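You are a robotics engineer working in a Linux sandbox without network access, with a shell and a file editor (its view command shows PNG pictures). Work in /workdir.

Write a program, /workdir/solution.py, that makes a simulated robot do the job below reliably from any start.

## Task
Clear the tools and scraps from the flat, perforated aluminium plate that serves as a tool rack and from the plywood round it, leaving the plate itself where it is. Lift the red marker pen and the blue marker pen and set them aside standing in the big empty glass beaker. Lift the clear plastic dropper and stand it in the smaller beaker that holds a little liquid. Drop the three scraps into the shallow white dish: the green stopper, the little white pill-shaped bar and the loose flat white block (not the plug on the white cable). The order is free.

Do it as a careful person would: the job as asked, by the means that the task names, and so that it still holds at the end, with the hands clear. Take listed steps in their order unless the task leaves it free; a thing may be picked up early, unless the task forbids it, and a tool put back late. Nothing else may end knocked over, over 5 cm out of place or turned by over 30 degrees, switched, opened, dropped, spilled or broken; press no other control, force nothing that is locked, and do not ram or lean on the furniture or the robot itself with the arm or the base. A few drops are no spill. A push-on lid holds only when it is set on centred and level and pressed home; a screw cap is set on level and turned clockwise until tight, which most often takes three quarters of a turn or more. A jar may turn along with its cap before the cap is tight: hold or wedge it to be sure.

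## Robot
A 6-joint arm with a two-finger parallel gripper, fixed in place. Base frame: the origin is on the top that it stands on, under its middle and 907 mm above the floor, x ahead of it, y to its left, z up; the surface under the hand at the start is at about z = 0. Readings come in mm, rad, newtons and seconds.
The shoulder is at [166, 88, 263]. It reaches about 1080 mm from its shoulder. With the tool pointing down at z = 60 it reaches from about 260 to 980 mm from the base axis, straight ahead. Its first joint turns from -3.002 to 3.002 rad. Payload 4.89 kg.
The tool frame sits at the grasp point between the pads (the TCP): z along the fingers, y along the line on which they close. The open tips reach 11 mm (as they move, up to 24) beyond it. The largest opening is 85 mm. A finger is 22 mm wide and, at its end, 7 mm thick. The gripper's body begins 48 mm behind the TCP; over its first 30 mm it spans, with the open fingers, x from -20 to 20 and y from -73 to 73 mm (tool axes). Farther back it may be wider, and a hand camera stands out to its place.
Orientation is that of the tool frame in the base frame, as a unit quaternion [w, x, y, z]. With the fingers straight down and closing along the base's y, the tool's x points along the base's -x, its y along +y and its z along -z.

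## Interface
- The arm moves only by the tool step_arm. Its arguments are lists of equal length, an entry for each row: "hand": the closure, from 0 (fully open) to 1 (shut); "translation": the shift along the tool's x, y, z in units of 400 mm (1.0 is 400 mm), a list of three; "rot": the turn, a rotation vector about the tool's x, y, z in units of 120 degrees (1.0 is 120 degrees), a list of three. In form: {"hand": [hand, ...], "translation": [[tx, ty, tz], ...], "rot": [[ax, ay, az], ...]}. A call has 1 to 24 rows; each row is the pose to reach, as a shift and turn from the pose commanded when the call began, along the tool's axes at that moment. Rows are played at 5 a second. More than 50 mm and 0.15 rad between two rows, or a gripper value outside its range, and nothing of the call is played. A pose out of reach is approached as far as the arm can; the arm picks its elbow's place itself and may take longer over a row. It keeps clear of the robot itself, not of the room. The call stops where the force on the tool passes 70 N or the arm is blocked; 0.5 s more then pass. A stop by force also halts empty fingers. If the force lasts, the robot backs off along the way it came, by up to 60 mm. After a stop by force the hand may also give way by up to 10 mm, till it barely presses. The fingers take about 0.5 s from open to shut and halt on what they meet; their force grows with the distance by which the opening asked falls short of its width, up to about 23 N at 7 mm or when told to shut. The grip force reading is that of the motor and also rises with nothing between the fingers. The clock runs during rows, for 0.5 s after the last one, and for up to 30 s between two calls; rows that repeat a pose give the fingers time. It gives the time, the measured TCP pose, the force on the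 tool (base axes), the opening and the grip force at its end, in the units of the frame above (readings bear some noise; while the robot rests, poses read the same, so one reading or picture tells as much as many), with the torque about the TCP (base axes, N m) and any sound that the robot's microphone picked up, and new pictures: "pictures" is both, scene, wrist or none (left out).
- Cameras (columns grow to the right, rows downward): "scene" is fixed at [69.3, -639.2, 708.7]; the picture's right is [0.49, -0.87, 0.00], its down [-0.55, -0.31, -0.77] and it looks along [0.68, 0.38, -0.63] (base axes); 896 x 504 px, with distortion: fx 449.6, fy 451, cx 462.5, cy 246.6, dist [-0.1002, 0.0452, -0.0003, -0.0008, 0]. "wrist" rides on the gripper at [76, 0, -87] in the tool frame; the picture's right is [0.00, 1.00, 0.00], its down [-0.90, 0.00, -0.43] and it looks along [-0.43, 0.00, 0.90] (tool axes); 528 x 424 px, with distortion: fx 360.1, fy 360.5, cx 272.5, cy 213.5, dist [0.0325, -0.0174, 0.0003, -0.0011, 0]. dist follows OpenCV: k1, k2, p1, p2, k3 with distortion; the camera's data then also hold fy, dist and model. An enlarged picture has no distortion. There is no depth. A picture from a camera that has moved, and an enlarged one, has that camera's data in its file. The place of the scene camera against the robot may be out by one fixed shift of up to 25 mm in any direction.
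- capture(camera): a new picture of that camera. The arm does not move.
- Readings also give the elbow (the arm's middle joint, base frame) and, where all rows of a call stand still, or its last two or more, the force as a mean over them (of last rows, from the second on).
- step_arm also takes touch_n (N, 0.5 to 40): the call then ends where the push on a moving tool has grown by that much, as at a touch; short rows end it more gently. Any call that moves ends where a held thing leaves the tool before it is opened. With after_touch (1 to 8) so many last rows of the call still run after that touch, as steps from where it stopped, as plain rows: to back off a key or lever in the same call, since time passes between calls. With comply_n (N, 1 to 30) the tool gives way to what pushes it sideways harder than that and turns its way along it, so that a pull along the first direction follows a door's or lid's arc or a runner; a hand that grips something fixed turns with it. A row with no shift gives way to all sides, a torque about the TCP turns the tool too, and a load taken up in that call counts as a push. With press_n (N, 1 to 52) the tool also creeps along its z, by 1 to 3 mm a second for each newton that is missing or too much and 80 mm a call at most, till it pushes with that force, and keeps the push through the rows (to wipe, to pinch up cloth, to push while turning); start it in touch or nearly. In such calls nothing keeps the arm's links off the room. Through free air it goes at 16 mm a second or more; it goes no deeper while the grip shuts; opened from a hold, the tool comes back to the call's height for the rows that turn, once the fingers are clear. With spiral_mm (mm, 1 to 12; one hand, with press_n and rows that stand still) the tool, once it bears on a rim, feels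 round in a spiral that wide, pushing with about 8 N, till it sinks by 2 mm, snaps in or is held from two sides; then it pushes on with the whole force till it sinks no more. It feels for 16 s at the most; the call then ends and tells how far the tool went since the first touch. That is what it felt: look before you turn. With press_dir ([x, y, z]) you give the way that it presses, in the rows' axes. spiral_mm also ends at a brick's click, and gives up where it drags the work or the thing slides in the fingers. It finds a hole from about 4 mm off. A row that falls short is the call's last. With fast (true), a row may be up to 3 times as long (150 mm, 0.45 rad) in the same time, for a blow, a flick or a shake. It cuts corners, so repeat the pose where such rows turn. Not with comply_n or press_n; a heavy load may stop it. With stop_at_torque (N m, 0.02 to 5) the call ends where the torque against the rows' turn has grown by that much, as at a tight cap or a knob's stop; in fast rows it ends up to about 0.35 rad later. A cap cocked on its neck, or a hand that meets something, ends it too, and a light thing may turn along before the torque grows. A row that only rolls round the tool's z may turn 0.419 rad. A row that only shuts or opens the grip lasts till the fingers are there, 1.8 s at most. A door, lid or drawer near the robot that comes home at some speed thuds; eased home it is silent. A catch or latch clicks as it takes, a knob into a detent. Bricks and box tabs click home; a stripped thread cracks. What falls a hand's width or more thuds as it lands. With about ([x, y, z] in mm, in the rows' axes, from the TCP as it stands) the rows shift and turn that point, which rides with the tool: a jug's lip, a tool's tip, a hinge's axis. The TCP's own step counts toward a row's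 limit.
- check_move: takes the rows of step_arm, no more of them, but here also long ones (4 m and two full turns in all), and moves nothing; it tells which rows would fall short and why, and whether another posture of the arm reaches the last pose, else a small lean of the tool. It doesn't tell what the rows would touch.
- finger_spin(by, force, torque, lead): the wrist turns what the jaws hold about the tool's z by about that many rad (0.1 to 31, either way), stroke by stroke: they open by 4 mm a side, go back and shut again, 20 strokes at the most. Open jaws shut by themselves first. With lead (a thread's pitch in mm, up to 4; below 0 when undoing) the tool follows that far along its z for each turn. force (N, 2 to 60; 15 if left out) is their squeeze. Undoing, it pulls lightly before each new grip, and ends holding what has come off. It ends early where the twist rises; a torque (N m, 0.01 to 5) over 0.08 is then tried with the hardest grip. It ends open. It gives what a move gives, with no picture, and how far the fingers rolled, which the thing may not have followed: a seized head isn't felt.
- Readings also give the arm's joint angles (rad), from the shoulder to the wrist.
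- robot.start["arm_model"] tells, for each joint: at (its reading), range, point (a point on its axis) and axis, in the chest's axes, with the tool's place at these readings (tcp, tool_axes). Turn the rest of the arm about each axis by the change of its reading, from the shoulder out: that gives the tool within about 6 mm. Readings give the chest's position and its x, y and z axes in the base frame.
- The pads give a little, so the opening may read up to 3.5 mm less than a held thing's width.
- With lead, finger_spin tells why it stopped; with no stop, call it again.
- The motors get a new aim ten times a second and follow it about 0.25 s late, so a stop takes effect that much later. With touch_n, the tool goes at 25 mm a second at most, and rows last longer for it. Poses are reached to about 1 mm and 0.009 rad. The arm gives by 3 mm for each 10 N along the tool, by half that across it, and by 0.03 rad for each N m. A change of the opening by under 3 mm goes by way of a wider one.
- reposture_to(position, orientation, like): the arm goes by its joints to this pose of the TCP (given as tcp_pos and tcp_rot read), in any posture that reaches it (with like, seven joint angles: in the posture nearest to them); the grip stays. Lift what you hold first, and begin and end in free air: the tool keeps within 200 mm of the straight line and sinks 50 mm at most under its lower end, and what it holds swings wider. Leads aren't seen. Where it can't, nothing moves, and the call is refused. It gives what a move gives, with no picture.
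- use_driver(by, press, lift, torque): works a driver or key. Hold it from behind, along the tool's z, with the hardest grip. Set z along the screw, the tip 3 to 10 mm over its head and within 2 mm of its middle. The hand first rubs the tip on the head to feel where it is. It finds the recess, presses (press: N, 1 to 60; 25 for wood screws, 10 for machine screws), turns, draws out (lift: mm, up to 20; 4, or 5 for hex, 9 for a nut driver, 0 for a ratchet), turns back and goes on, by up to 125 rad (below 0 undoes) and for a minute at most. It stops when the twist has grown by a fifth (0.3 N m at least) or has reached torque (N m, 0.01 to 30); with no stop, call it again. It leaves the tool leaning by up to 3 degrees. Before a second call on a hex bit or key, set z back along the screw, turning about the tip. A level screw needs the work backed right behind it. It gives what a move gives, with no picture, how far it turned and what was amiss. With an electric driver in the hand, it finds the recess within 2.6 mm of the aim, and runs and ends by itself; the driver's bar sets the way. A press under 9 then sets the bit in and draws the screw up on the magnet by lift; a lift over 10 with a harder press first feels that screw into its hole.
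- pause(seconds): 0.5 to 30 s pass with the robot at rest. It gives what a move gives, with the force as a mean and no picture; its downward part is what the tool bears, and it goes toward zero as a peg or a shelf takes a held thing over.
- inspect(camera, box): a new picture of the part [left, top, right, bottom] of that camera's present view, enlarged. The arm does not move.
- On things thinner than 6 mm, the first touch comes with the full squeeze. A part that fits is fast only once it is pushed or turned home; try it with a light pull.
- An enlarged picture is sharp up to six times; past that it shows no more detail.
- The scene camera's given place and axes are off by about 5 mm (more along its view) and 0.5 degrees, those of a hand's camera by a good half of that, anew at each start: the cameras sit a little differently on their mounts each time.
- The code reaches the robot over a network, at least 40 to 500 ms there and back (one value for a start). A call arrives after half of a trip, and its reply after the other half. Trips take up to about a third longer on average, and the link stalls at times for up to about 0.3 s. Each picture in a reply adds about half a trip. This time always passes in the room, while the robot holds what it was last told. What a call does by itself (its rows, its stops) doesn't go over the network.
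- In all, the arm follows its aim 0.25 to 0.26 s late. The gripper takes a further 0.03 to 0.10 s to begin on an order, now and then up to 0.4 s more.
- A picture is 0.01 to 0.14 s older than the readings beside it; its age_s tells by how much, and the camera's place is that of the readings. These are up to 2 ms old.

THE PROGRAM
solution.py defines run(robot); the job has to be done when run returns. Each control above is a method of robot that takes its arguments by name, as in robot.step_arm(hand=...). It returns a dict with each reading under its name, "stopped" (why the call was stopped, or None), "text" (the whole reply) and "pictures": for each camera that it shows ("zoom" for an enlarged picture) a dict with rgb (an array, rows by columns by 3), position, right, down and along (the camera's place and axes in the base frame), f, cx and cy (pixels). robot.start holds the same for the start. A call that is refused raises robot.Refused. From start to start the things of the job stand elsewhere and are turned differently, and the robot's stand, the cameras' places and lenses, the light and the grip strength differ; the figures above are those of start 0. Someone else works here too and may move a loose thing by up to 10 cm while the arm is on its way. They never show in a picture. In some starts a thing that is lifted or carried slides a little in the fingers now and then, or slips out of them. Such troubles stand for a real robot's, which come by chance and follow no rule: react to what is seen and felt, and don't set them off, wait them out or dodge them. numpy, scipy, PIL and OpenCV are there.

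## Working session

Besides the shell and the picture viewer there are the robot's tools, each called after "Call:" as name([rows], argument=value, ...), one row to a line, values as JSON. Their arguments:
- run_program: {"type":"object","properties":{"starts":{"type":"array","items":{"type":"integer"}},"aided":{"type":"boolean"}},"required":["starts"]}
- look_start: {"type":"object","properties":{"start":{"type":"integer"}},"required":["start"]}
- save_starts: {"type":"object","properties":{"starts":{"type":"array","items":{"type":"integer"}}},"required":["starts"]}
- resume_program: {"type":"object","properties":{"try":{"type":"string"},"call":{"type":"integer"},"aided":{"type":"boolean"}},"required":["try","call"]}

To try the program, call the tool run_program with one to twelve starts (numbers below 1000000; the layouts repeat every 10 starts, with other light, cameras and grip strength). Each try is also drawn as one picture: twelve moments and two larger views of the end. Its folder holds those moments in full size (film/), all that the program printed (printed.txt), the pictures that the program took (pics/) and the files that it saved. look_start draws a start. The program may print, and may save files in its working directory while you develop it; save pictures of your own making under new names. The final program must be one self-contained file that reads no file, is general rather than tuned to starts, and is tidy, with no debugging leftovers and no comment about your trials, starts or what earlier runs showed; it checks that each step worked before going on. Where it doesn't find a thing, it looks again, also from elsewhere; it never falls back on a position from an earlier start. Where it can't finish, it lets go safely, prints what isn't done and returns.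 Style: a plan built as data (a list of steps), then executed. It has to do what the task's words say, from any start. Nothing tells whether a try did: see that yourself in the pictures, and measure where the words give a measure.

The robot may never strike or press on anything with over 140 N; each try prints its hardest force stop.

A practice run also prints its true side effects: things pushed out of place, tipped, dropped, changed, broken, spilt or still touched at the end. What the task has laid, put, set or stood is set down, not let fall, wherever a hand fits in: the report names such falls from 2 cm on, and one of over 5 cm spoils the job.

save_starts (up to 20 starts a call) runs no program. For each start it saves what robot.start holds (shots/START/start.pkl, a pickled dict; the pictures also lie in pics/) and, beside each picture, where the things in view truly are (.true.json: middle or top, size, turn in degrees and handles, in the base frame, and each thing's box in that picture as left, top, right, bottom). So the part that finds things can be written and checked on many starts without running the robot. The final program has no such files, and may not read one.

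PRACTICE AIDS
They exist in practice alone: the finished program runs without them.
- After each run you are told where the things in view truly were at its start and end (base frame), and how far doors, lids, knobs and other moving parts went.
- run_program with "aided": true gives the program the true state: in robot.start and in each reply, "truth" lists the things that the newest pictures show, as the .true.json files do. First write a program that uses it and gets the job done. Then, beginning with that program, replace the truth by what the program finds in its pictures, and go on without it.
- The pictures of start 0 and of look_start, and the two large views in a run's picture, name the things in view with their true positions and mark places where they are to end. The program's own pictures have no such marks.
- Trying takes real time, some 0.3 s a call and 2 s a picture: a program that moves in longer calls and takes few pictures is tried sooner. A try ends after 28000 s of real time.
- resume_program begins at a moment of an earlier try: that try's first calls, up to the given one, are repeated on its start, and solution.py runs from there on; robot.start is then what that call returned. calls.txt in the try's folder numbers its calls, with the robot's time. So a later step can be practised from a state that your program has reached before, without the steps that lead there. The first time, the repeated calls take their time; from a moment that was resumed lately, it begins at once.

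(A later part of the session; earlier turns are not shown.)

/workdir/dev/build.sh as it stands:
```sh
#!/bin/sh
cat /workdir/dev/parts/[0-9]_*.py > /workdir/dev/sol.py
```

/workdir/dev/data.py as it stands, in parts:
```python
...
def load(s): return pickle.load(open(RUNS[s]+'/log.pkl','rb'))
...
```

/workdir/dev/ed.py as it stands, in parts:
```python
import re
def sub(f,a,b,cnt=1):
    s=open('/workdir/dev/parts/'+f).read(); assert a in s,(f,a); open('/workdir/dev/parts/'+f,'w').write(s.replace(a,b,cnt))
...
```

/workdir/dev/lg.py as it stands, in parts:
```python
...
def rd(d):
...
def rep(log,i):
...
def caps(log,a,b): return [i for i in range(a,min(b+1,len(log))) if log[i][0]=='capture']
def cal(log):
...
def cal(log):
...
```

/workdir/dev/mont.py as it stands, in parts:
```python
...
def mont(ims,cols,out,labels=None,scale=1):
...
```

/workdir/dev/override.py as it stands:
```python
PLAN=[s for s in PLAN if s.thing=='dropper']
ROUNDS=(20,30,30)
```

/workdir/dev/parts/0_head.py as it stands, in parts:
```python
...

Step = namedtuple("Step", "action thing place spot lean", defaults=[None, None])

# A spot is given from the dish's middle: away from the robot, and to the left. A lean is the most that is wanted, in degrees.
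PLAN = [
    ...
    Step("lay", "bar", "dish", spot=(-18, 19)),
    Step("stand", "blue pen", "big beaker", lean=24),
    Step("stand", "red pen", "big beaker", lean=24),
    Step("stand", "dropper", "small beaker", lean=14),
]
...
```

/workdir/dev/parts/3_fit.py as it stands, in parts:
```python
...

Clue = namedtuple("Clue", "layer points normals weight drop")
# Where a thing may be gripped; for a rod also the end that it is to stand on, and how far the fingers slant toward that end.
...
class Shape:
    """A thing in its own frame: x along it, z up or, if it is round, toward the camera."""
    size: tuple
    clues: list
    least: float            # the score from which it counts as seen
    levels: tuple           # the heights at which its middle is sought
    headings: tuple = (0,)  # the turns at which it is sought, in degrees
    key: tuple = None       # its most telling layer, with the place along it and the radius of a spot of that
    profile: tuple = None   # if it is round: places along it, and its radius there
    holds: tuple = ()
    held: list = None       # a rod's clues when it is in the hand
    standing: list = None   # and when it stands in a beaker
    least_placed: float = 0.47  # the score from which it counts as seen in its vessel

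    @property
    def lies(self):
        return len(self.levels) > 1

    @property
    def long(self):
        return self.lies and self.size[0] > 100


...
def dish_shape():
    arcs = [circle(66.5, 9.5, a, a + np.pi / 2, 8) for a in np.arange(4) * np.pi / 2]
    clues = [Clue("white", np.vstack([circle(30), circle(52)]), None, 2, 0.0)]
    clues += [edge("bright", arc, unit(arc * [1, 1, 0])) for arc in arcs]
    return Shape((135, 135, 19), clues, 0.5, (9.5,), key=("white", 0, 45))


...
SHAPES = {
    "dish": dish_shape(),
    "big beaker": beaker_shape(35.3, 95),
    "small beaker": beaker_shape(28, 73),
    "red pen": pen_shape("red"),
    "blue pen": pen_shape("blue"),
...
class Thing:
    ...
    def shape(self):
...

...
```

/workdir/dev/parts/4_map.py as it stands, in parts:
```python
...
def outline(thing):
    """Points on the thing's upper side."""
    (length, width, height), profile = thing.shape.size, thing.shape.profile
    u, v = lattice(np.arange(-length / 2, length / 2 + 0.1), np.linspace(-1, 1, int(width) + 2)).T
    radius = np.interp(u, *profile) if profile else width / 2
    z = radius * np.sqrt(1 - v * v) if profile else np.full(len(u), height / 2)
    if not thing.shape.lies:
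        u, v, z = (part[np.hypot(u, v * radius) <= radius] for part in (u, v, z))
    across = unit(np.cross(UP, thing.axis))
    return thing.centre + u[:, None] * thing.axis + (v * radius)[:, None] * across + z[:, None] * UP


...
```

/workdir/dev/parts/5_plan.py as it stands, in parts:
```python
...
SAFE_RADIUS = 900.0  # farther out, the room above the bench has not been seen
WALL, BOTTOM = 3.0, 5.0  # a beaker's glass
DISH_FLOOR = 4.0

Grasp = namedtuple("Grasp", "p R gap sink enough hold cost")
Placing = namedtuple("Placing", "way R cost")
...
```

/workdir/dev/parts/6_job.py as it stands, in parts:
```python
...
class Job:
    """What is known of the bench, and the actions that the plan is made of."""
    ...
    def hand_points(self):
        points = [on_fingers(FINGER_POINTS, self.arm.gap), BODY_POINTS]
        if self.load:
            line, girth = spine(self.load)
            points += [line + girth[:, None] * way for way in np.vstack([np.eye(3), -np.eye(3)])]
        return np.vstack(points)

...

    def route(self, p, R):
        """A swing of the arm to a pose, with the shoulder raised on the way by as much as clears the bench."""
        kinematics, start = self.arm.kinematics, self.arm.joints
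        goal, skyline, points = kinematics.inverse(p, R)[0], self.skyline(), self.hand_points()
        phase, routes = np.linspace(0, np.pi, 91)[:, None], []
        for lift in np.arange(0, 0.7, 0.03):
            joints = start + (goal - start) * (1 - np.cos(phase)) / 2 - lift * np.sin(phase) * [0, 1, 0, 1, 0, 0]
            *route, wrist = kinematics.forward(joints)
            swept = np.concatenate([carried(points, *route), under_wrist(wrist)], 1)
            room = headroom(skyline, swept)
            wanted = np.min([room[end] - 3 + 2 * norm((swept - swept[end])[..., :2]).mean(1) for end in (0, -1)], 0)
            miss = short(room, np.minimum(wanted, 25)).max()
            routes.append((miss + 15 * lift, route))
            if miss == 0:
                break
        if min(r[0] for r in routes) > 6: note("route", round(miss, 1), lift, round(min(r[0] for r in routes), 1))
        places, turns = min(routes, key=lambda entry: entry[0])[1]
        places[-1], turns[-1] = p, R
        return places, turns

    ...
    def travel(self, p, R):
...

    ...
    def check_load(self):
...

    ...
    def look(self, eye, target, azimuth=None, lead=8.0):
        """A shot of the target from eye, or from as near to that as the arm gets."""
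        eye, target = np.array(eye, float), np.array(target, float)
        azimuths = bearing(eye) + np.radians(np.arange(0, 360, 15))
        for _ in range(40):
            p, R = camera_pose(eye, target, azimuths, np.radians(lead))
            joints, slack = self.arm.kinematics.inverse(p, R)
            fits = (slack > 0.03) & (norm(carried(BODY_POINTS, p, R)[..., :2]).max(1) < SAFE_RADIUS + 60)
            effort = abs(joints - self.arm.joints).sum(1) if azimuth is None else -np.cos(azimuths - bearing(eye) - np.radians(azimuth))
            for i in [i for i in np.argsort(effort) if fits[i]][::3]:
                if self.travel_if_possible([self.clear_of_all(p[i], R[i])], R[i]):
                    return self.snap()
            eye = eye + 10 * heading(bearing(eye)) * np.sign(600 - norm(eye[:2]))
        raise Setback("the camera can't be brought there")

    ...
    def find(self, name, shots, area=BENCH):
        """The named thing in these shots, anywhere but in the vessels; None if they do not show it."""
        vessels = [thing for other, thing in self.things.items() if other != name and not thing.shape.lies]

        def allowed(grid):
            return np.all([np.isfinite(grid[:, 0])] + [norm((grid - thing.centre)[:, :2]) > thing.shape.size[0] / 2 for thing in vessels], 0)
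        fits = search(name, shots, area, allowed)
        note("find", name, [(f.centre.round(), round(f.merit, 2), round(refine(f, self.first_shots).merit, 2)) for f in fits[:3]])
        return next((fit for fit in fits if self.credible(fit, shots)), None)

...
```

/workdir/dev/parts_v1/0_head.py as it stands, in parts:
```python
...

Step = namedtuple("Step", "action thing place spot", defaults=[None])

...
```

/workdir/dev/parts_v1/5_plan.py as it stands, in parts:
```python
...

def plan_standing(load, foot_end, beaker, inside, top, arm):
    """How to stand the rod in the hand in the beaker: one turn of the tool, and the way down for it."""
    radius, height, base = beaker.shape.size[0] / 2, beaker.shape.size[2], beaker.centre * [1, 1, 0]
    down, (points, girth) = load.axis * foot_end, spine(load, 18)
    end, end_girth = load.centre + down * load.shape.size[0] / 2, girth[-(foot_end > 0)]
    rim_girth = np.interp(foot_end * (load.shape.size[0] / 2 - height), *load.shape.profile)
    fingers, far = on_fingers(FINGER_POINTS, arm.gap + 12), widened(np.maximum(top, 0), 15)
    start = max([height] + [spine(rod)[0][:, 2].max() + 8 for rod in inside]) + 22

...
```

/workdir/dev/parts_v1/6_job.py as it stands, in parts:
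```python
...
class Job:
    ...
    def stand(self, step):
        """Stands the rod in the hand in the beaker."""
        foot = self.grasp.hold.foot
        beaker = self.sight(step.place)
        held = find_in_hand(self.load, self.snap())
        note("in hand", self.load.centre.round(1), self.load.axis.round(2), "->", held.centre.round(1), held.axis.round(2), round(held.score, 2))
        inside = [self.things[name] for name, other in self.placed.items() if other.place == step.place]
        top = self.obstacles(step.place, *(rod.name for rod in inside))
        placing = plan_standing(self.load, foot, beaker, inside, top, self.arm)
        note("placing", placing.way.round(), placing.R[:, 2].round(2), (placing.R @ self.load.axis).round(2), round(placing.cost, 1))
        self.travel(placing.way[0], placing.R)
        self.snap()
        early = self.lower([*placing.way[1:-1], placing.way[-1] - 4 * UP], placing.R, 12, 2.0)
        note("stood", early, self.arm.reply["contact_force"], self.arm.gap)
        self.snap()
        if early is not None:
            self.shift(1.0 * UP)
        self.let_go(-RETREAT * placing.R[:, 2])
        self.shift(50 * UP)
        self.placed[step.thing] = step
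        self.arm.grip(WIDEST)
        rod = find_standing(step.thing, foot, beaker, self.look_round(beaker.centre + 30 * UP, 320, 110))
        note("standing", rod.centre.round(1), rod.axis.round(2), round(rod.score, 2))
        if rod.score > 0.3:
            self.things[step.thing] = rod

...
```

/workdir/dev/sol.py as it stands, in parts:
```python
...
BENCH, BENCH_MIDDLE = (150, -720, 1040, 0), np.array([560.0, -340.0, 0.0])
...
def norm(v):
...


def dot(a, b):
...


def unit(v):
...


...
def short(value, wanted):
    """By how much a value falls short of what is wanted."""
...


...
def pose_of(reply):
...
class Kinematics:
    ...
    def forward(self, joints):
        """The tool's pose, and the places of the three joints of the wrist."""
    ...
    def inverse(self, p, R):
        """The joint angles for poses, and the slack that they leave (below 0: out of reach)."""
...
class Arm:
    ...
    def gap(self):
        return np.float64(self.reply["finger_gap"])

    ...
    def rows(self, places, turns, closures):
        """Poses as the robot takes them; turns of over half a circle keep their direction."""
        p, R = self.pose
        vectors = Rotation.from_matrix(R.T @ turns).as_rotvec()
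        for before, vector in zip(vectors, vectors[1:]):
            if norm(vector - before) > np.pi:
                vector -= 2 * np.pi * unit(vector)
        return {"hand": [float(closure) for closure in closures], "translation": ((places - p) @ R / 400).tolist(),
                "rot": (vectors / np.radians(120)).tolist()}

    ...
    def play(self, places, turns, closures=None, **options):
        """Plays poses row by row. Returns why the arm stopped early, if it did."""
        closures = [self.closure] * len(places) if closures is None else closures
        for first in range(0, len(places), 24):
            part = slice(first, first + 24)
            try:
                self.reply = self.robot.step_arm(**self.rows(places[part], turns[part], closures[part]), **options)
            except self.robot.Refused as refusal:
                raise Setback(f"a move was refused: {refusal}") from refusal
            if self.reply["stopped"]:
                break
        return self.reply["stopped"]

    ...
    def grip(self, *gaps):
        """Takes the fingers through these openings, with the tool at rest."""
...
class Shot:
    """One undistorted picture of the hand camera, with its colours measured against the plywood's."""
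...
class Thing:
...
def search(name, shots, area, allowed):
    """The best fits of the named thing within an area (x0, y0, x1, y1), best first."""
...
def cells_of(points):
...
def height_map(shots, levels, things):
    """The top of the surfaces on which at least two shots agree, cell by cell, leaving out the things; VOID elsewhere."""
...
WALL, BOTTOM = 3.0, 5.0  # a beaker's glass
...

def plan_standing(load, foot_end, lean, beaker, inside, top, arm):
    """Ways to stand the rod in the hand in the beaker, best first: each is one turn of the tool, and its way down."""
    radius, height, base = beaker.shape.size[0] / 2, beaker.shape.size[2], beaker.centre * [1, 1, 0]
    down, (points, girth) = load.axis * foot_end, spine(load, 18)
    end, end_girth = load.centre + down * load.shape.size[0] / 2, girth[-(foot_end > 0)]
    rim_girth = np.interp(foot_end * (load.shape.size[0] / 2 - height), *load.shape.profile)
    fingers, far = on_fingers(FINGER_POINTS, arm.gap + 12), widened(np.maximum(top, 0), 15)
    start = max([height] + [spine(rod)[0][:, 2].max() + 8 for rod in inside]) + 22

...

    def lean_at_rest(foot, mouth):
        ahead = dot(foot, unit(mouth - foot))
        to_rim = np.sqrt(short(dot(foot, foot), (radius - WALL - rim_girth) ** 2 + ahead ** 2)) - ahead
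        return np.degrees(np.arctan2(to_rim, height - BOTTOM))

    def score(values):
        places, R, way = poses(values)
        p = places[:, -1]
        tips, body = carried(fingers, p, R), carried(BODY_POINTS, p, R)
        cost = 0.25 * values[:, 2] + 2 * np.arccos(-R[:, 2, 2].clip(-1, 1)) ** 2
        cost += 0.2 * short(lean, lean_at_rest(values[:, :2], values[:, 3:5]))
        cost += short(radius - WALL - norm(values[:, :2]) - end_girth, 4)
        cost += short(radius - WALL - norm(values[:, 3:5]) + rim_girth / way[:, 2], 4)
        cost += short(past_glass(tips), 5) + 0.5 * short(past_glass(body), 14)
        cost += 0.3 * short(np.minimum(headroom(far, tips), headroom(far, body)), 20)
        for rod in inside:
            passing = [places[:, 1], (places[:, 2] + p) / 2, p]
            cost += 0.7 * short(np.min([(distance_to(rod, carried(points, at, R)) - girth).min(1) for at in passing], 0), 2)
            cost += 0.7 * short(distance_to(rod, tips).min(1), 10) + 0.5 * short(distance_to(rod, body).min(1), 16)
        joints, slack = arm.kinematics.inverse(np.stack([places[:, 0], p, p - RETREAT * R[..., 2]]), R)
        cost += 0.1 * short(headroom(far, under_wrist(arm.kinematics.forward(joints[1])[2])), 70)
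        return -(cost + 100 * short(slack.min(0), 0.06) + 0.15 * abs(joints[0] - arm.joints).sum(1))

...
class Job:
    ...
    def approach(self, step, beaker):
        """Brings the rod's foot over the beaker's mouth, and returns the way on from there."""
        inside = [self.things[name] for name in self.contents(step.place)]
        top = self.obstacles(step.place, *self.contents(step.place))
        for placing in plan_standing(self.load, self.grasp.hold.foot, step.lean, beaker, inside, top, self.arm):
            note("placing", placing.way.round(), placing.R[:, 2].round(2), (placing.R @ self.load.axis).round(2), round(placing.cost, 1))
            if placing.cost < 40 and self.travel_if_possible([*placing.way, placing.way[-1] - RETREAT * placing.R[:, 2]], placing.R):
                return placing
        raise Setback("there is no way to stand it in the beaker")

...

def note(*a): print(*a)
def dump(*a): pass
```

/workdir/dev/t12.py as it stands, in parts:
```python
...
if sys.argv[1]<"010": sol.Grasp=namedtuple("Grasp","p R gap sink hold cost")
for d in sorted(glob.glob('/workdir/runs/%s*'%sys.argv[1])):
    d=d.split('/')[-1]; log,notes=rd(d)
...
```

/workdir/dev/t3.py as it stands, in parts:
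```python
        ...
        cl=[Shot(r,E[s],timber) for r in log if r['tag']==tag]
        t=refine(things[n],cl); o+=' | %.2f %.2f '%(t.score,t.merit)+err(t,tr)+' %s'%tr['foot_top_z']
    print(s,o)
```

```bash
cd /workdir/dev; cat > t18.py <<'E'
from lg import *
for d in sorted(glob.glob('/workdir/runs/%s*'%sys.argv[1])):
    d=d.split('/')[-1]; log,notes=rd(d); print('==',d)
    for i,n in notes:
        if n.startswith(('placing','in hand','lowered','confirm','SET')): print(i,re.sub(r'\[\[.*\]\]','',n)[:170])
    last=None
    for i,(n,k,r) in enumerate(log):
        for t in r.get('truth',[]) or []:
            if t['name']=='dropper' and t['centre'][2]>50 and (t['centre'],t['tilt'])!=last: last=(t['centre'],t['tilt']); print('   ',i,t['centre'],t['tilt'],t['foot_top_z'])
E
python t18.py 012
```

```text
== 012_start10
47 lowered 2.1 [-0.2, 0.4, -0.4] 23.9
54 placing  [-0.03 -0.85 -0.53] [ 0.02  0.18 -0.98] 2.3
65 in hand [-55.1   0.   44.6] [-0.93 -0.    0.36] -> [-57.2  -0.   44.6] [-0.93 -0.    0.37] 0.61 False
67 lowered 6.8 [0.5, 0.4, 1.0] 12.7
84 confirm dropper (array([ 527., -476.,   72.]), array([ 0.08,  0.53, -0.84]), 0.7, 0.7)
96 confirm dropper (array([ 528., -476.,   72.]), array([ 0.1 ,  0.54, -0.83]), 0.72, 0.72)
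    51 [736.0, -240.0, 92.0] 94 [81.0, 102.0]
    52 [737.0, -240.0, 92.0] 94 [81.0, 102.0]
    53 [518.0, -353.0, 123.0] 98 [68.0, 177.0]
    56 [527.0, -477.0, 170.0] 89 [93.0, 247.0]
    58 [485.0, -476.0, 171.0] 89 [93.0, 248.0]
    61 [574.0, -479.0, 172.0] 90 [95.0, 249.0]
    63 [573.0, -479.0, 172.0] 90 [95.0, 249.0]
    64 [531.0, -477.0, 170.0] 89 [92.0, 247.0]
    66 [529.0, -477.0, 92.0] 89 [14.0, 169.0]
    67 [531.0, -477.0, 81.0] 89 [3.0, 158.0]
    69 [526.0, -476.0, 71.0] 98 [0.0, 141.0]
== 012_start11
47 lowered 0.5 [-0.3, 0.5, 0.1] 25.6
54 placing  [-0.55 -0.64 -0.54] [ 0.13  0.13 -0.98] 2.2
65 in hand [-56.3  -0.   44.7] [-0.92  0.    0.38] -> [-57.8   0.   44.1] [-0.93 -0.    0.38] 0.42 False
67 lowered 6.9 [0.4, 0.1, 0.8] 12.8
84 confirm dropper (array([ 561., -640.,   73.]), array([ 0.38,  0.37, -0.84]), 0.55, 0.55)
96 confirm dropper (array([ 560., -639.,   74.]), array([ 0.37,  0.4 , -0.84]), 0.55, 0.55)
    51 [812.0, -280.0, 89.0] 1 [82.0, 97.0]
    53 [641.0, -548.0, 133.0] 33 [85.0, 181.0]
    56 [561.0, -637.0, 173.0] 77 [95.0, 250.0]
    57 [560.0, -637.0, 172.0] 77 [95.0, 250.0]
    58 [526.0, -606.0, 171.0] 77 [94.0, 248.0]
    61 [594.0, -668.0, 171.0] 77 [94.0, 248.0]
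    64 [560.0, -636.0, 169.0] 77 [92.0, 247.0]
    65 [561.0, -636.0, 170.0] 77 [92.0, 247.0]
    66 [562.0, -642.0, 93.0] 77 [15.0, 170.0]
    67 [565.0, -639.0, 81.0] 77 [4.0, 158.0]
    68 [565.0, -639.0, 82.0] 77 [5.0, 159.0]
    69 [562.0, -638.0, 73.0] 57 [4.0, 142.0]
== 012_start14
46 lowered, no touch
52 placing  [ 0.83  0.28 -0.49] [-0.17 -0.06 -0.98] 2.5
63 in hand [-54.   0.  39.] [-0.95 -0.    0.32] -> [-56.5   0.2  39.4] [-0.94  0.    0.33] 0.79 False
65 lowered 7.3 [0.0, 0.7, 0.1] 12.9
82 confirm dropper (array([ 411., -540.,   70.]), array([-0.5 , -0.19, -0.84]), 0.85, 0.85)
94 confirm dropper (array([ 411., -540.,   71.]), array([-0.5 , -0.18, -0.85]), 0.85, 0.85)
    49 [683.0, -265.0, 88.0] 0 [81.0, 95.0]
    51 [345.0, -629.0, 148.0] 26 [108.0, 188.0]
    52 [346.0, -629.0, 148.0] 26 [108.0, 188.0]
    54 [412.0, -543.0, 170.0] 78 [93.0, 247.0]
    56 [428.0, -585.0, 171.0] 78 [93.0, 248.0]
    59 [398.0, -498.0, 171.0] 77 [94.0, 249.0]
    62 [411.0, -543.0, 170.0] 78 [93.0, 247.0]
    64 [413.0, -547.0, 91.0] 78 [13.0, 168.0]
    65 [411.0, -547.0, 81.0] 78 [4.0, 158.0]
    66 [411.0, -546.0, 82.0] 78 [5.0, 159.0]
    67 [410.0, -540.0, 72.0] 57 [4.0, 141.0]
== 012_start16
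46 lowered 0.9 [-0.6, 0.5, 1.0] 24.6
53 placing  [ 0.73  0.52 -0.44] [-0.13 -0.13 -0.98] 2.8
64 in hand [-53.9   0.   36.6] [-0.96 -0.    0.27] -> [-57.2  -0.2  36.7] [-0.96 -0.    0.27] 0.79 False
66 lowered 7.4 [-0.4, 0.4, 0.1] 12.8
83 confirm dropper (array([ 494., -616.,   71.]), array([-0.41, -0.41, -0.81]), 0.79, 0.79)
95 confirm dropper (array([ 497., -614.,   71.]), array([-0.37, -0.36, -0.85]), 0.79, 0.79)
    50 [672.0, -216.0, 89.0] 17 [81.0, 98.0]
    52 [489.0, -722.0, 153.0] 24 [120.0, 187.0]
    53 [489.0, -722.0, 153.0] 23 [120.0, 187.0]
    55 [496.0, -613.0, 171.0] 77 [94.0, 249.0]
    57 [523.0, -653.0, 170.0] 78 [93.0, 248.0]
    59 [523.0, -653.0, 171.0] 78 [93.0, 248.0]
    60 [470.0, -577.0, 170.0] 77 [93.0, 248.0]
    63 [494.0, -616.0, 170.0] 77 [93.0, 247.0]
    65 [495.0, -614.0, 92.0] 77 [14.0, 169.0]
    66 [494.0, -615.0, 81.0] 77 [4.0, 158.0]
    67 [493.0, -614.0, 82.0] 77 [5.0, 159.0]
    68 [496.0, -615.0, 72.0] 58 [3.0, 141.0]
== 012_start17
46 lowered, no touch
52 placing  [-0.43 -0.72 -0.54] [ 0.1   0.15 -0.98] 2.2
63 in hand [-56.3  -0.   43.7] [-0.93  0.    0.38] -> [-58.    0.1  43.4] [-0.93  0.    0.38] 0.67 False
65 lowered 6.7 [0.6, 0.1, 0.2] 12.9
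82 confirm dropper (array([ 511., -398.,   73.]), array([ 0.28,  0.44, -0.86]), 0.74, 0.74)
94 confirm dropper (array([ 511., -397.,   72.]), array([ 0.28,  0.44, -0.85]), 0.73, 0.73)
    49 [732.0, -132.0, 84.0] 144 [69.0, 99.0]
    51 [574.0, -294.0, 133.0] 124 [79.0, 186.0]
    52 [575.0, -294.0, 133.0] 124 [79.0, 186.0]
    54 [512.0, -400.0, 170.0] 96 [92.0, 248.0]
    56 [472.0, -377.0, 171.0] 96 [93.0, 249.0]
    59 [550.0, -422.0, 170.0] 96 [92.0, 249.0]
    60 [550.0, -422.0, 171.0] 96 [93.0, 249.0]
    62 [512.0, -400.0, 170.0] 96 [92.0, 248.0]
    64 [511.0, -400.0, 91.0] 96 [13.0, 169.0]
    65 [513.0, -398.0, 80.0] 96 [2.0, 158.0]
    66 [513.0, -398.0, 81.0] 96 [3.0, 159.0]
    67 [511.0, -399.0, 70.0] 112 [-2.0, 143.0]
== 012_start18
39 SETBACK dropper there is too little room for the fingers
57 lowered 1.1 [-0.4, 0.2, 0.5] 18.8
64 placing  [ 0.76 -0.33 -0.55] [-0.15  0.11 -0.98] 2.2
65 placing  [ 0.79 -0.27 -0.55] [-0.18  0.01 -0.98] 2.3
66 placing  [ 0.77  0.31 -0.56] [-0.17 -0.08 -0.98] 2.6
77 in hand [-56.4   0.   49.9] [-0.92  0.    0.39] -> [-59.4   1.2  48.9] [-0.93  0.02  0.38] 0.77 False
79 lowered 5.7 [0.4, 0.4, 0.9] 12.4
100 confirm dropper (array([ 301., -377.,   72.]), array([-0.5 , -0.25, -0.83]), 0.82, 0.82)
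112 confirm dropper (array([ 302., -376.,   71.]), array([-0.5 , -0.25, -0.83]), 0.83, 0.83)
    61 [574.0, -157.0, 94.0] 93 [80.0, 108.0]
    63 [223.0, -299.0, 115.0] 95 [57.0, 173.0]
    68 [303.0, -376.0, 172.0] 91 [94.0, 249.0]
    70 [321.0, -416.0, 172.0] 91 [95.0, 249.0]
    73 [289.0, -334.0, 171.0] 91 [93.0, 248.0]
    76 [304.0, -375.0, 171.0] 91 [94.0, 248.0]
    78 [304.0, -376.0, 92.0] 91 [15.0, 169.0]
    79 [303.0, -376.0, 80.0] 91 [3.0, 157.0]
    80 [303.0, -376.0, 81.0] 91 [4.0, 158.0]
    81 [304.0, -373.0, 71.0] 97 [0.0, 142.0]
== 012_start19
46 lowered 2.5 [0.5, -0.1, 0.8] 21.5
53 placing  [-0.57 -0.57 -0.6 ] [ 0.15  0.11 -0.98] 1.9
64 in hand [-57.  -0.  52.] [-0.9  -0.    0.44] -> [-60.7  -0.   51.6] [-0.9   0.    0.44] 0.49 False
66 lowered 6.3 [0.7, 0.5, 0.8] 12.5
83 confirm dropper (array([ 463., -545.,   72.]), array([ 0.46,  0.3 , -0.84]), 0.65, 0.65)
95 confirm dropper (array([ 463., -545.,   72.]), array([ 0.46,  0.3 , -0.84]), 0.64, 0.64)
    50 [636.0, -357.0, 87.0] 90 [78.0, 96.0]
    52 [560.0, -476.0, 130.0] 96 [78.0, 183.0]
    55 [462.0, -545.0, 171.0] 89 [93.0, 248.0]
    57 [430.0, -509.0, 170.0] 89 [92.0, 247.0]
    60 [491.0, -575.0, 172.0] 89 [95.0, 250.0]
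    63 [459.0, -540.0, 171.0] 89 [94.0, 249.0]
    65 [460.0, -543.0, 93.0] 89 [15.0, 170.0]
    66 [461.0, -540.0, 81.0] 90 [3.0, 158.0]
    67 [460.0, -540.0, 82.0] 90 [5.0, 159.0]
    68 [460.0, -544.0, 71.0] 94 [1.0, 141.0]
```

```bash
cd /workdir/dev; cat > e.py <<'E'
from ed import *
sub('0_head.py','''Step = namedtuple("Step", "action thing place spot lean", defaults=[None, None])''','''Step = namedtuple("Step", "action thing place spot", defaults=[None])''')
sub('0_head.py',''' A lean is the most that is wanted, in degrees.''','')
sub('0_head.py',', lean=24','',2); sub('0_head.py',', lean=14','')
sub('5_plan.py','def plan_standing(load, foot_end, lean, beaker','def plan_standing(load, foot_end, beaker')
sub('5_plan.py','''    def lean_at_rest(foot, mouth):
        ahead = dot(foot, unit(mouth - foot))
        to_rim = np.sqrt(short(dot(foot, foot), (radius - WALL - rim_girth) ** 2 + ahead ** 2)) - ahead
        return np.degrees(np.arctan2(to_rim, height - BOTTOM))

''','')
sub('5_plan.py','''        cost += 0.2 * short(lean, lean_at_rest(values[:, :2], values[:, 3:5]))
''','')
sub('6_job.py','foot, step.lean, beaker,','foot, beaker,')
E
python e.py; ./build.sh; rm -f override.py; cat > strip.py <<'E'
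import re,ast
s=open('/workdir/dev/sol.py').read()
s=s[:s.index('\n\ndef note(')]
s=''.join(l for l in s.splitlines(True) if not re.search(r'\b(note|dump)\(',l))
ast.parse(s); open('/workdir/dev/final.py','w').write(s.rstrip('\n')+'\n')
E
python strip.py; python -m pyflakes final.py 2>&1 | head; python - <<'E'
import re,collections
s=open('/workdir/dev/final.py').read()
names=set(re.findall(r'def (\w+)',s))|set(re.findall(r'^([A-Z_]+)\b',s,re.M))|set(re.findall(r'self\.(\w+)',s))
print([n for n in names if len(re.findall(r'\b'+n+r'\b',s))<2]); print(max(map(len,s.splitlines())),sum(len(l)>130 for l in s.splitlines()),len(s.splitlines()))
E
```

```text
python3.13: No module named pyflakes
[]
145 14 1415
```

```bash
cd /workdir/dev; cat > t19.py <<'E'
from lg import *
ims=[]
for d in ('012_start16','012_start14','010_start25','010_start28'):
    log,notes=rd(d); e,t=cal(log); sh=[Shot(rep(log,i),e,t) for i in caps(log,0,60)[:9]]
    top=height_map(sh,np.arange(-3,115,3.0),[])
    im=cv2.applyColorMap(np.uint8(((top+20)*2.2).clip(0,255)),cv2.COLORMAP_TURBO)
    prev=None
    for n,k,r in log:
        if 'tcp_pos' not in r: continue
        if n=='step_arm' and k['hand'][-1]==1 and r['finger_gap']>3 and prev is not None:
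            p,R=pose_of(prev); pts=[p]+[p+R@np.array(x)*400 for x in k['translation']]
            cv2.polylines(im,[np.int32(np.column_stack(cells_of(np.array(pts))[::-1]))],False,(255,255,255),1)
        prev=r
    ims.append(im[::-1,::-1][80:,100:])
mont(ims,2,'m0.png')
E
python t19.py
```

```text
(no output)
```

View /workdir/dev/m0.png

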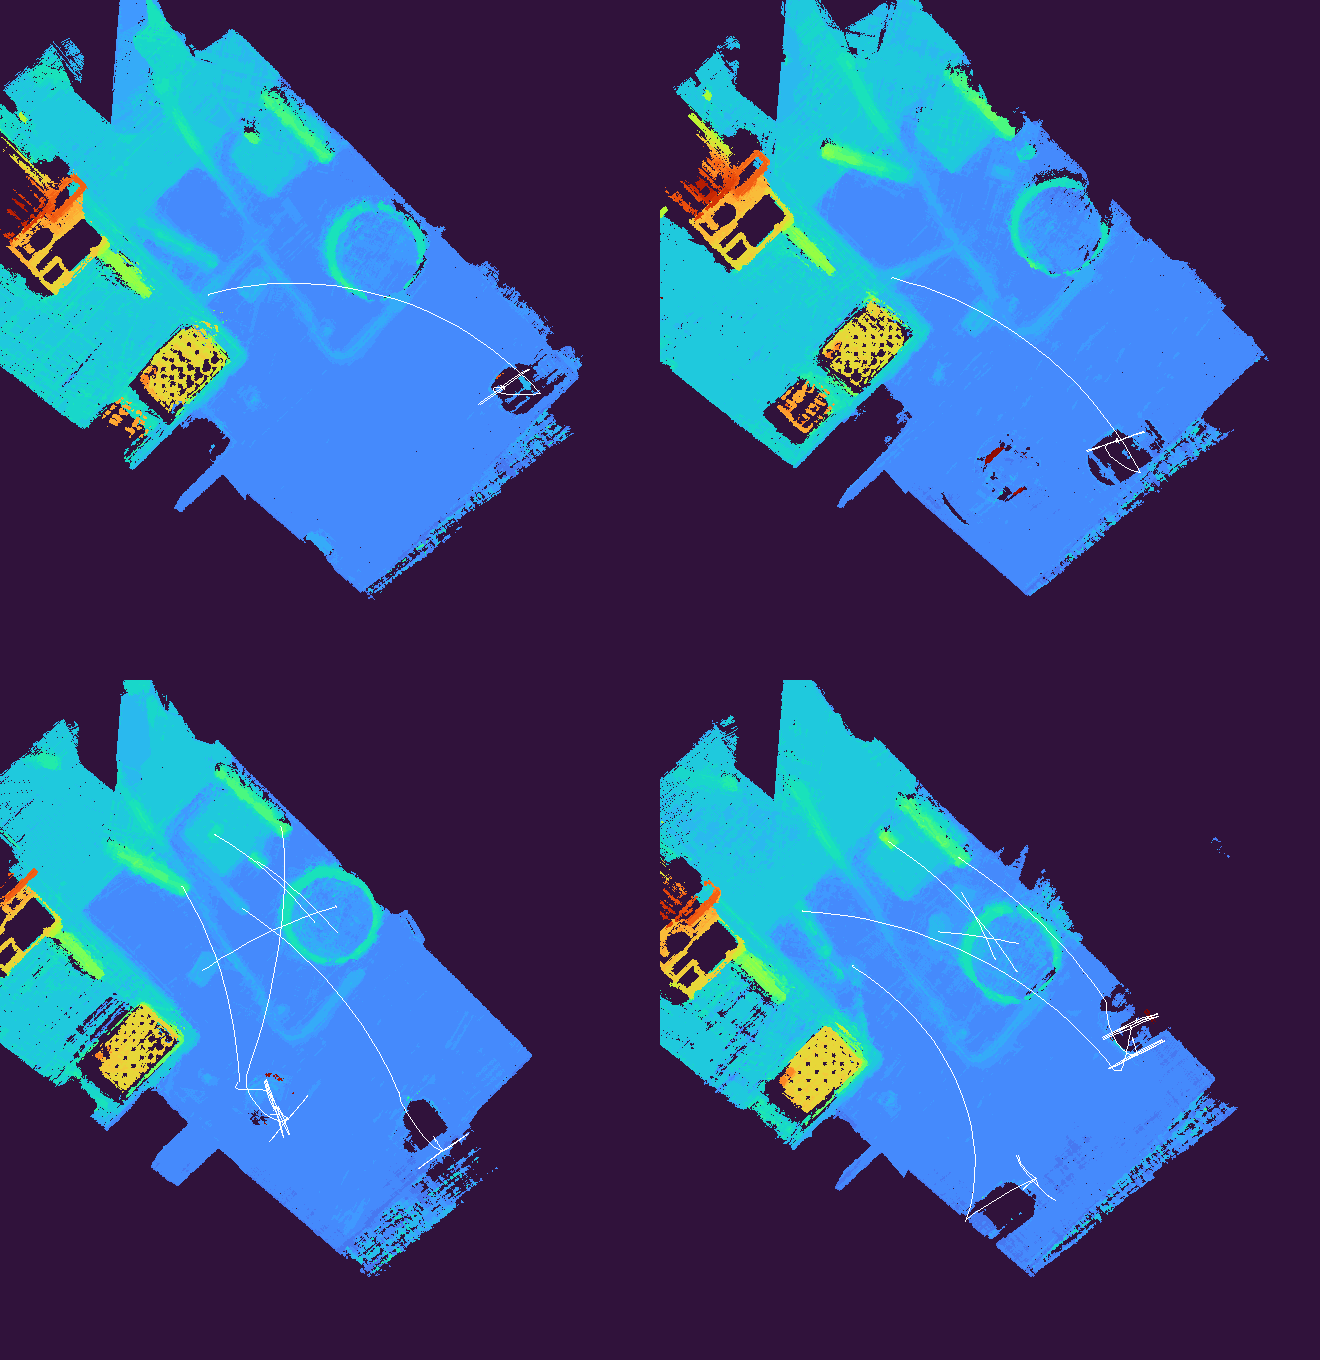

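```bash
cd /workdir/dev; cat > e.py <<'E'
from ed import *
sub('6_job.py','''    def route(self, p, R):
        """A swing of the arm to a pose, with the shoulder raised on the way by as much as clears the bench."""
''','''    def detour(self, start, goal):
        """The change of the joints, halfway through a swing, that keeps a load away from the bench's edges."""
        (first, middle, last), turns, _ = self.arm.kinematics.forward(np.array([start, (start + goal) / 2, goal]))
        inward = (BENCH_MIDDLE - middle) * [1, 1, 0]
        joints, slack = self.arm.kinematics.inverse(middle + unit(inward) * min(norm(inward) / 2, norm(last - first) / 4), turns[1])
        return joints - (start + goal) / 2 if self.load and slack > 0 else np.zeros(6)

    def route(self, p, R):
        """A swing of the arm to a pose, with the shoulder raised on the way by as much as clears the bench."""
''')
sub('6_job.py','''        phase, routes = np.linspace(0, np.pi, 91)[:, None], []
        for lift in np.arange(0, 0.7, 0.03):
            joints = start + (goal - start) * (1 - np.cos(phase)) / 2 - lift * np.sin(phase) * [0, 1, 0, 1, 0, 0]
''','''        phase, detour, routes = np.linspace(0, np.pi, 91)[:, None], self.detour(start, goal), []
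        for lift in np.arange(0, 0.7, 0.03):
            joints = start + (goal - start) * (1 - np.cos(phase)) / 2 + np.sin(phase) * (detour - [0, lift, 0, lift, 0, 0])
''')
sub('6_job.py','''            for i in [i for i in np.argsort(effort) if fits[i]][::3]:
''','''            if self.load:
                effort += norm((p + R @ self.load.centre - BENCH_MIDDLE)[:, :2]) / 50
            for i in [i for i in np.argsort(effort) if fits[i]][::3]:
''')
sub('6_job.py','''        """The named thing in these shots, anywhere but in the vessels; None if they do not show it."""
        vessels = [thing for other, thing in self.things.items() if other != name and not thing.shape.lies]
''','''        """The named thing in these shots, outside the vessels, though a rod may lie on the dish; None if they do not show it."""
        vessels = [thing for other, thing in self.things.items()
                   if other != name and not thing.shape.lies and not (thing.shape.hollow and SHAPES[name].long)]
''')
sub('3_fit.py','''    least_placed: float = 0.47''','''    least_placed: float = 0.47''')
sub('3_fit.py','''in its vessel

''','''in its vessel
    hollow: float = 0.0         # the radius of a vessel's floor, where the fingers fit in

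''')
sub('3_fit.py','''key=("white", 0, 45))''','''key=("white", 0, 45), hollow=52.0)''')
sub('4_map.py','''    if not thing.shape.lies:
''','''    if not thing.shape.lies:
        z[np.hypot(u, v * radius) < thing.shape.hollow] = DISH_FLOOR - height / 2
''')
sub('5_plan.py','DISH_FLOOR = 4.0\n','')
sub('5_plan.py',"WALL, BOTTOM = 3.0, 5.0  # a beaker's glass\n",'')
sub('3_fit.py','Clue = namedtuple(',"WALL, BOTTOM = 3.0, 5.0  # a beaker's glass\nDISH_FLOOR = 4.0\n\nClue = namedtuple(")
E
python e.py; ./build.sh; cat > override.py <<'E'
PLAN=[s for s in PLAN if s.thing in('bar','blue pen')]
ROUNDS=(20,30,30,30)
SHAPES['bar'].holds=SHAPES['bar'].holds[1:]
_stand=Job.stand
def stand(self,step):
    if not hasattr(self,'dropped'):
        self.dropped=1
        import os,re
        rng=np.random.default_rng(int(self.error[0]*1e6)%1000)
        p,R=self.arm.pose; c=self.things['dish'].centre*[1,1,0]+[*rng.uniform(-45,45,2),110]
        self.travel(c-R@self.load.centre,R)
        self.arm.grip(40); self.arm.grip(0); self.check_load()
    _stand(self,step)
Job.stand=stand
E
```

```text
(no output)
```

Call:
run_program(starts=[13,15,16,18,19,11], aided=true)

```text
start 13: the program ran to its end; ended at 311 s after 179 calls; force stops 0; side effects: none; picture: runs/013_start13/film.png
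truly, at the start (base frame, mm): marker pen middle [651.0, -325.0, 9.0], turned -130.0 degrees; lab beaker middle [309.0, -321.0, 48.0], turned 144.0 degrees; marker pen middle [806.0, -366.0, 9.0], turned -43.0 degrees; dropper middle [776.0, -245.0, 7.0], turned 45.0 degrees; small beaker middle [439.0, -609.0, 37.0], turned -140.0 degrees; green tube stopper middle [816.0, -322.0, 10.0], turned -103.0 degrees; weighing boat middle [693.0, -424.0, 10.0], turned -45.0 degrees; white ptfe spacer middle [610.0, -263.0, 4.0], turned 179.0 degrees; open vial middle [426.0, -19.0, 58.0], turned -45.0 degrees; vial cap middle [504.0, -80.0, 65.0], turned -45.0 degrees; vial cap middle [517.0, -93.0, 65.0], turned -45.0 degrees; open vial middle [407.0, -38.0, 58.0], turned -45.0 degrees; sample vial middle [504.0, -80.0, 49.0], turned -45.0 degrees; sample vial middle [517.0, -93.0, 49.0], turned -45.0 degrees; steel tweezers middle [480.0, 216.0, 18.0], turned 100.0 degrees; second tweezer leg middle [477.0, 204.0, 18.0], turned to 0.0 degrees (shut 0.0, open 4.0)
truly, at the end (base frame, mm): marker pen middle [651.0, -325.0, 9.0], turned -134.0 degrees; lab beaker middle [309.0, -321.0, 48.0], turned 144.0 degrees; marker pen middle [297.0, -320.0, 69.0], turned 5.0 degrees; dropper middle [776.0, -245.0, 7.0], turned 45.0 degrees; small beaker middle [439.0, -609.0, 37.0], turned -140.0 degrees; green tube stopper middle [816.0, -322.0, 10.0], turned -103.0 degrees; weighing boat middle [693.0, -425.0, 10.0], turned -45.0 degrees; white ptfe spacer middle [610.0, -263.0, 4.0], turned 179.0 degrees; large stir bar middle [688.0, -399.0, 9.0], turned 59.0 degrees; open vial middle [407.0, -38.0, 58.0], turned -45.0 degrees; aluminum vial block middle [516.0, -131.0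, 33.0], turned -45.0 degrees; vial cap middle [504.0, -80.0, 65.0], turned -45.0 degrees; vial cap middle [517.0, -93.0, 65.0], turned -45.0 degrees; open vial middle [426.0, -19.0, 58.0], turned -45.0 degrees; sample vial middle [504.0, -80.0, 49.0], turned -45.0 degrees; sample vial middle [517.0, -93.0, 49.0], turned -45.0 degrees
truly, parts that move: second tweezer leg turns from 0 (shut) to 4 (open) degrees: 0 at the start, 0 to 0 on the way, 0 at the end
All things are in their places.

start 15: the program ran to its end; ended at 248 s after 157 calls; force stops 0; side effects: none; picture: runs/013_start15/film.png
truly, at the start (base frame, mm): marker pen middle [788.0, -84.0, 20.0], turned 61.0 degrees; lab beaker middle [442.0, -264.0, 48.0], turned -127.0 degrees; marker pen middle [887.0, -242.0, 21.0], turned 48.0 degrees; dropper middle [776.0, -174.0, 7.0], turned 45.0 degrees; small beaker middle [411.0, -494.0, 37.0], turned 173.0 degrees; green tube stopper middle [798.0, -247.0, 10.0], turned -40.0 degrees; weighing boat middle [716.0, -358.0, 10.0], turned 45.0 degrees; white ptfe spacer middle [637.0, -166.0, 4.0], turned -31.0 degrees; large stir bar middle [840.0, -184.0, 16.0], turned 144.0 degrees; white data connector middle [623.0, -392.0, 4.0], turned -40.0 degrees
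truly, at the end (base frame, mm): marker pen middle [788.0, -84.0, 20.0], turned 61.0 degrees; lab beaker middle [442.0, -264.0, 48.0], turned -127.0 degrees; marker pen middle [432.0, -259.0, 69.0], turned 137.0 degrees; dropper middle [776.0, -174.0, 7.0], turned 45.0 degrees; small beaker middle [411.0, -494.0, 37.0], turned 173.0 degrees; green tube stopper middle [798.0, -247.0, 10.0], turned -40.0 degrees; weighing boat middle [716.0, -358.0, 10.0], turned 46.0 degrees; white ptfe spacer middle [637.0, -166.0, 4.0], turned -31.0 degrees; large stir bar middle [687.0, -320.0, 9.0], turned 60.0 degrees; aluminum vial block middle [516.0, -61.0, 33.0], turned -45.0 degrees; vial cap middle [517.0, -22.0, 65.0], turned -45.0 degrees; vial cap middle [504.0, -10.0, 65.0], turned -45.0 degrees; sample vial middle [517.0, -22.0, 49.0], turned -45.0 degrees; white data connector middle [623.0, -392.0, 4.0], turned -40.0 degrees; sample vial middle [504.0, -10.0, 49.0], turned -45.0 degrees; open vial middle [426.0, 51.0, 58.0], turned -45.0 degrees
All things are in their places.

start 16: the program ran to its end; ended at 484 s after 1154 calls; force stops 0; side effects: none; picture: runs/013_start16/film.png
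truly, at the start (base frame, mm): marker pen middle [705.0, -124.0, 9.0], turned -120.0 degrees; lab beaker middle [229.0, -326.0, 48.0], turned -4.0 degrees; marker pen middle [879.0, -306.0, 21.0], turned 45.0 degrees; dropper middle [672.0, -214.0, 7.0], turned -43.0 degrees; small beaker middle [484.0, -628.0, 37.0], turned 175.0 degrees; green tube stopper middle [863.0, -240.0, 22.0], turned -45.0 degrees; weighing boat middle [693.0, -424.0, 10.0], turned -45.0 degrees; white ptfe spacer middle [643.0, -241.0, 4.0], turned -38.0 degrees; large stir bar middle [854.0, -369.0, 4.0], turned 92.0 degrees; white data connector middle [623.0, -463.0, 4.0], turned -40.0 degrees
truly, at the end (base frame, mm): marker pen middle [705.0, -124.0, 9.0], turned -120.0 degrees; lab beaker middle [229.0, -326.0, 48.0], turned -4.0 degrees; marker pen middle [221.0, -333.0, 69.0], turned 22.0 degrees; dropper middle [672.0, -214.0, 7.0], turned -43.0 degrees; small beaker middle [484.0, -628.0, 37.0], turned 175.0 degrees; green tube stopper middle [863.0, -240.0, 22.0], turned -45.0 degrees; weighing boat middle [694.0, -424.0, 10.0], turned -45.0 degrees; white ptfe spacer middle [643.0, -241.0, 4.0], turned -38.0 degrees; large stir bar middle [688.0, -399.0, 8.0], turned 40.0 degrees; open vial middle [406.0, -39.0, 58.0], turned -45.0 degrees
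Not done: the blue pen is not in the big beaker (the camera can't be brought there).

start 18: the program ran to its end; ended at 478 s after 321 calls; force stops 0; side effects: marker on the floor; marker was dropped, not set down; picture: runs/013_start18/film.png
truly, at the start (base frame, mm): marker pen middle [679.0, -98.0, 9.0], turned -150.0 degrees; lab beaker middle [549.0, -568.0, 48.0], turned -130.0 degrees; marker pen middle [844.0, -271.0, 21.0], turned 45.0 degrees; dropper middle [574.0, -159.0, 12.0], turned -173.0 degrees; small beaker middle [286.0, -383.0, 37.0], turned 23.0 degrees; green tube stopper middle [827.0, -205.0, 22.0], turned -45.0 degrees; weighing boat middle [658.0, -389.0, 10.0], turned -45.0 degrees; white ptfe spacer middle [692.0, -280.0, 4.0], turned 2.0 degrees; large stir bar middle [750.0, -314.0, 4.0], turned 58.0 degrees; open vial middle [390.0, 16.0, 58.0], turned -45.0 degrees; open vial middle [371.0, -3.0, 58.0], turned -45.0 degrees; vial cap middle [468.0, -45.0, 65.0], turned -45.0 degrees; vial cap middle [481.0, -58.0, 65.0], turned -45.0 degrees; sample vial middle [468.0, -45.0, 49.0], turned -45.0 degrees; sample vial middle [481.0, -58.0, 49.0], turned -45.0 degrees; washer middle [375.0, 27.0, 14.0], turned -47.0 degrees
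truly, at the end (base frame, mm): marker pen middle [679.0, -98.0, 9.0], turned -150.0 degrees; lab beaker middle [549.0, -568.0, 48.0], turned -130.0 degrees; marker pen middle [848.0, -703.0, -899.0], turned 112.0 degrees; dropper middle [574.0, -159.0, 12.0], turned -173.0 degrees; small beaker middle [286.0, -383.0, 37.0], turned 23.0 degrees; green tube stopper middle [827.0, -205.0, 22.0], turned -45.0 degrees; weighing boat middle [657.0, -389.0, 10.0], turned -47.0 degrees; white ptfe spacer middle [692.0, -280.0, 4.0], turned 2.0 degrees; large stir bar middle [652.0, -364.0, 9.0], turned 59.0 degrees; vial cap middle [481.0, -58.0, 65.0], turned -45.0 degrees; aluminum vial block middle [481.0, -96.0, 33.0], turned -45.0 degrees; vial cap middle [468.0, -45.0, 65.0], turned -45.0 degrees; sample vial middle [481.0, -58.0, 49.0], turned -45.0 degrees; white data cable middle [661.0, -237.0, 6.0]; sample vial middle [468.0, -45.0, 49.0], turned -45.0 degrees; white data connector middle [588.0, -427.0, 4.0], turned -40.0 degrees
Not done: the blue pen is not in the big beaker (the blue pen was not found).

start 19: the program ran to its end; ended at 246 s after 169 calls; force stops 0; side effects: none; picture: runs/013_start19/film.png
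truly, at the start (base frame, mm): marker pen middle [715.0, -207.0, 13.0], turned 106.0 degrees; lab beaker middle [357.0, -418.0, 48.0], turned -145.0 degrees; marker pen middle [816.0, -373.0, 16.0], turned -145.0 degrees; dropper middle [636.0, -357.0, 5.0], turned 17.0 degrees; small beaker middle [477.0, -533.0, 37.0], turned 42.0 degrees; green tube stopper middle [896.0, -243.0, 10.0], turned -41.0 degrees; weighing boat middle [693.0, -425.0, 10.0], turned -45.0 degrees; white ptfe spacer middle [768.0, -336.0, 4.0], turned -91.0 degrees; large stir bar middle [789.0, -295.0, 4.0], turned -124.0 degrees; vial cap middle [517.0, -93.0, 65.0], turned -45.0 degrees; vial cap middle [504.0, -80.0, 65.0], turned -45.0 degrees; aluminum vial block middle [516.0, -131.0, 33.0], turned -45.0 degrees; white data connector middle [623.0, -462.0, 4.0], turned -40.0 degrees; white data cable middle [696.0, -272.0, 6.0]; sample vial middle [517.0, -93.0, 49.0], turned -45.0 degrees; sample vial middle [504.0, -80.0, 49.0], turned -45.0 degrees
truly, at the end (base frame, mm): marker pen middle [715.0, -207.0, 13.0], turned 106.0 degrees; lab beaker middle [357.0, -418.0, 48.0], turned -145.0 degrees; marker pen middle [347.0, -424.0, 69.0], turned 35.0 degrees; dropper middle [636.0, -357.0, 5.0], turned 17.0 degrees; small beaker middle [477.0, -533.0, 37.0], turned 42.0 degrees; green tube stopper middle [896.0, -243.0, 10.0], turned -41.0 degrees; weighing boat middle [693.0, -424.0, 10.0], turned -44.0 degrees; white ptfe spacer middle [768.0, -336.0, 4.0], turned -91.0 degrees; large stir bar middle [789.0, -295.0, 4.0], turned -124.0 degrees; aluminum well plate middle [853.0, -279.0, 6.0], turned -45.0 degrees; screw middle [761.0, -203.0, 5.0], turned -25.0 degrees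; white data cable middle [696.0, -272.0, 6.0]; white data connector middle [943.0, -103.0, 16.0], turned 29.0 degrees; white data connector middle [623.0, -462.0, 4.0], turned -40.0 degrees; aluminum vial block middle [516.0, -131.0, 33.0], turned -45.0 degrees; black power connector middle [943.0, -9.0, 18.0], turned -102.0 degrees
Not done: the bar is not in the dish (there is too little room for the fingers).

start 11: the program ran to its end; ended at 314 s after 172 calls; force stops 0; side effects: none; picture: runs/013_start11/film.png
truly, at the start (base frame, mm): marker pen middle [675.0, -193.0, 19.0], turned -28.0 degrees; lab beaker middle [338.0, -379.0, 48.0], turned -91.0 degrees; marker pen middle [848.0, -406.0, 15.0], turned -110.0 degrees; dropper middle [811.0, -280.0, 7.0], turned 45.0 degrees; small beaker middle [571.0, -623.0, 37.0], turned 144.0 degrees; green tube stopper middle [816.0, -343.0, 10.0], turned -156.0 degrees; weighing boat middle [729.0, -459.0, 10.0], turned -45.0 degrees; white ptfe spacer middle [669.0, -232.0, 4.0], turned -160.0 degrees; reaction vial cap middle [338.0, 298.0, 151.0], turned -55.0 degrees; clamp jaw middle [349.0, 311.0, 123.0], turned to -0.8 degrees (shut -3.0, open 25.0); reaction vial middle [338.0, 298.0, 118.0], turned -55.0 degrees; open vial middle [461.0, -55.0, 58.0], turned -45.0 degrees; second tweezer leg middle [512.0, 168.0, 18.0], turned to 0.0 degrees (shut 0.0, open 4.0); capillary fitting middle [359.0, 62.0, 17.0], turned 46.0 degrees; small wrench middle [388.0, 47.0, 15.0], turned 26.0 degrees; ferrule middle [479.0, 194.0, 17.0], turned -48.0 degrees
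truly, at the end (base frame, mm): marker pen middle [675.0, -193.0, 19.0], turned -28.0 degrees; lab beaker middle [338.0, -379.0, 48.0], turned -91.0 degrees; marker pen middle [330.0, -388.0, 69.0], turned 36.0 degrees; dropper middle [811.0, -280.0, 7.0], turned 45.0 degrees; small beaker middle [571.0, -623.0, 37.0], turned 144.0 degrees; green tube stopper middle [816.0, -343.0, 10.0], turned -156.0 degrees; weighing boat middle [728.0, -460.0, 10.0], turned -45.0 degrees; white ptfe spacer middle [669.0, -232.0, 4.0], turned -160.0 degrees; large stir bar middle [697.0, -420.0, 9.0], turned 56.0 degrees; aluminum vial block middle [552.0, -167.0, 33.0], turned -45.0 degrees; vial cap middle [539.0, -116.0, 65.0], turned -45.0 degrees; vial cap middle [552.0, -128.0, 65.0], turned -45.0 degrees
truly, parts that move: clamp jaw turns from -3 (shut) to 25 (open) degrees: -0.8 at the start, -0.8 to -0.8 on the way, -0.8 at the end; second tweezer leg turns from 0 (shut) to 4 (open) degrees: 0 at the start, 0 to 0 on the way, 0 at the end
All things are in their places.
```

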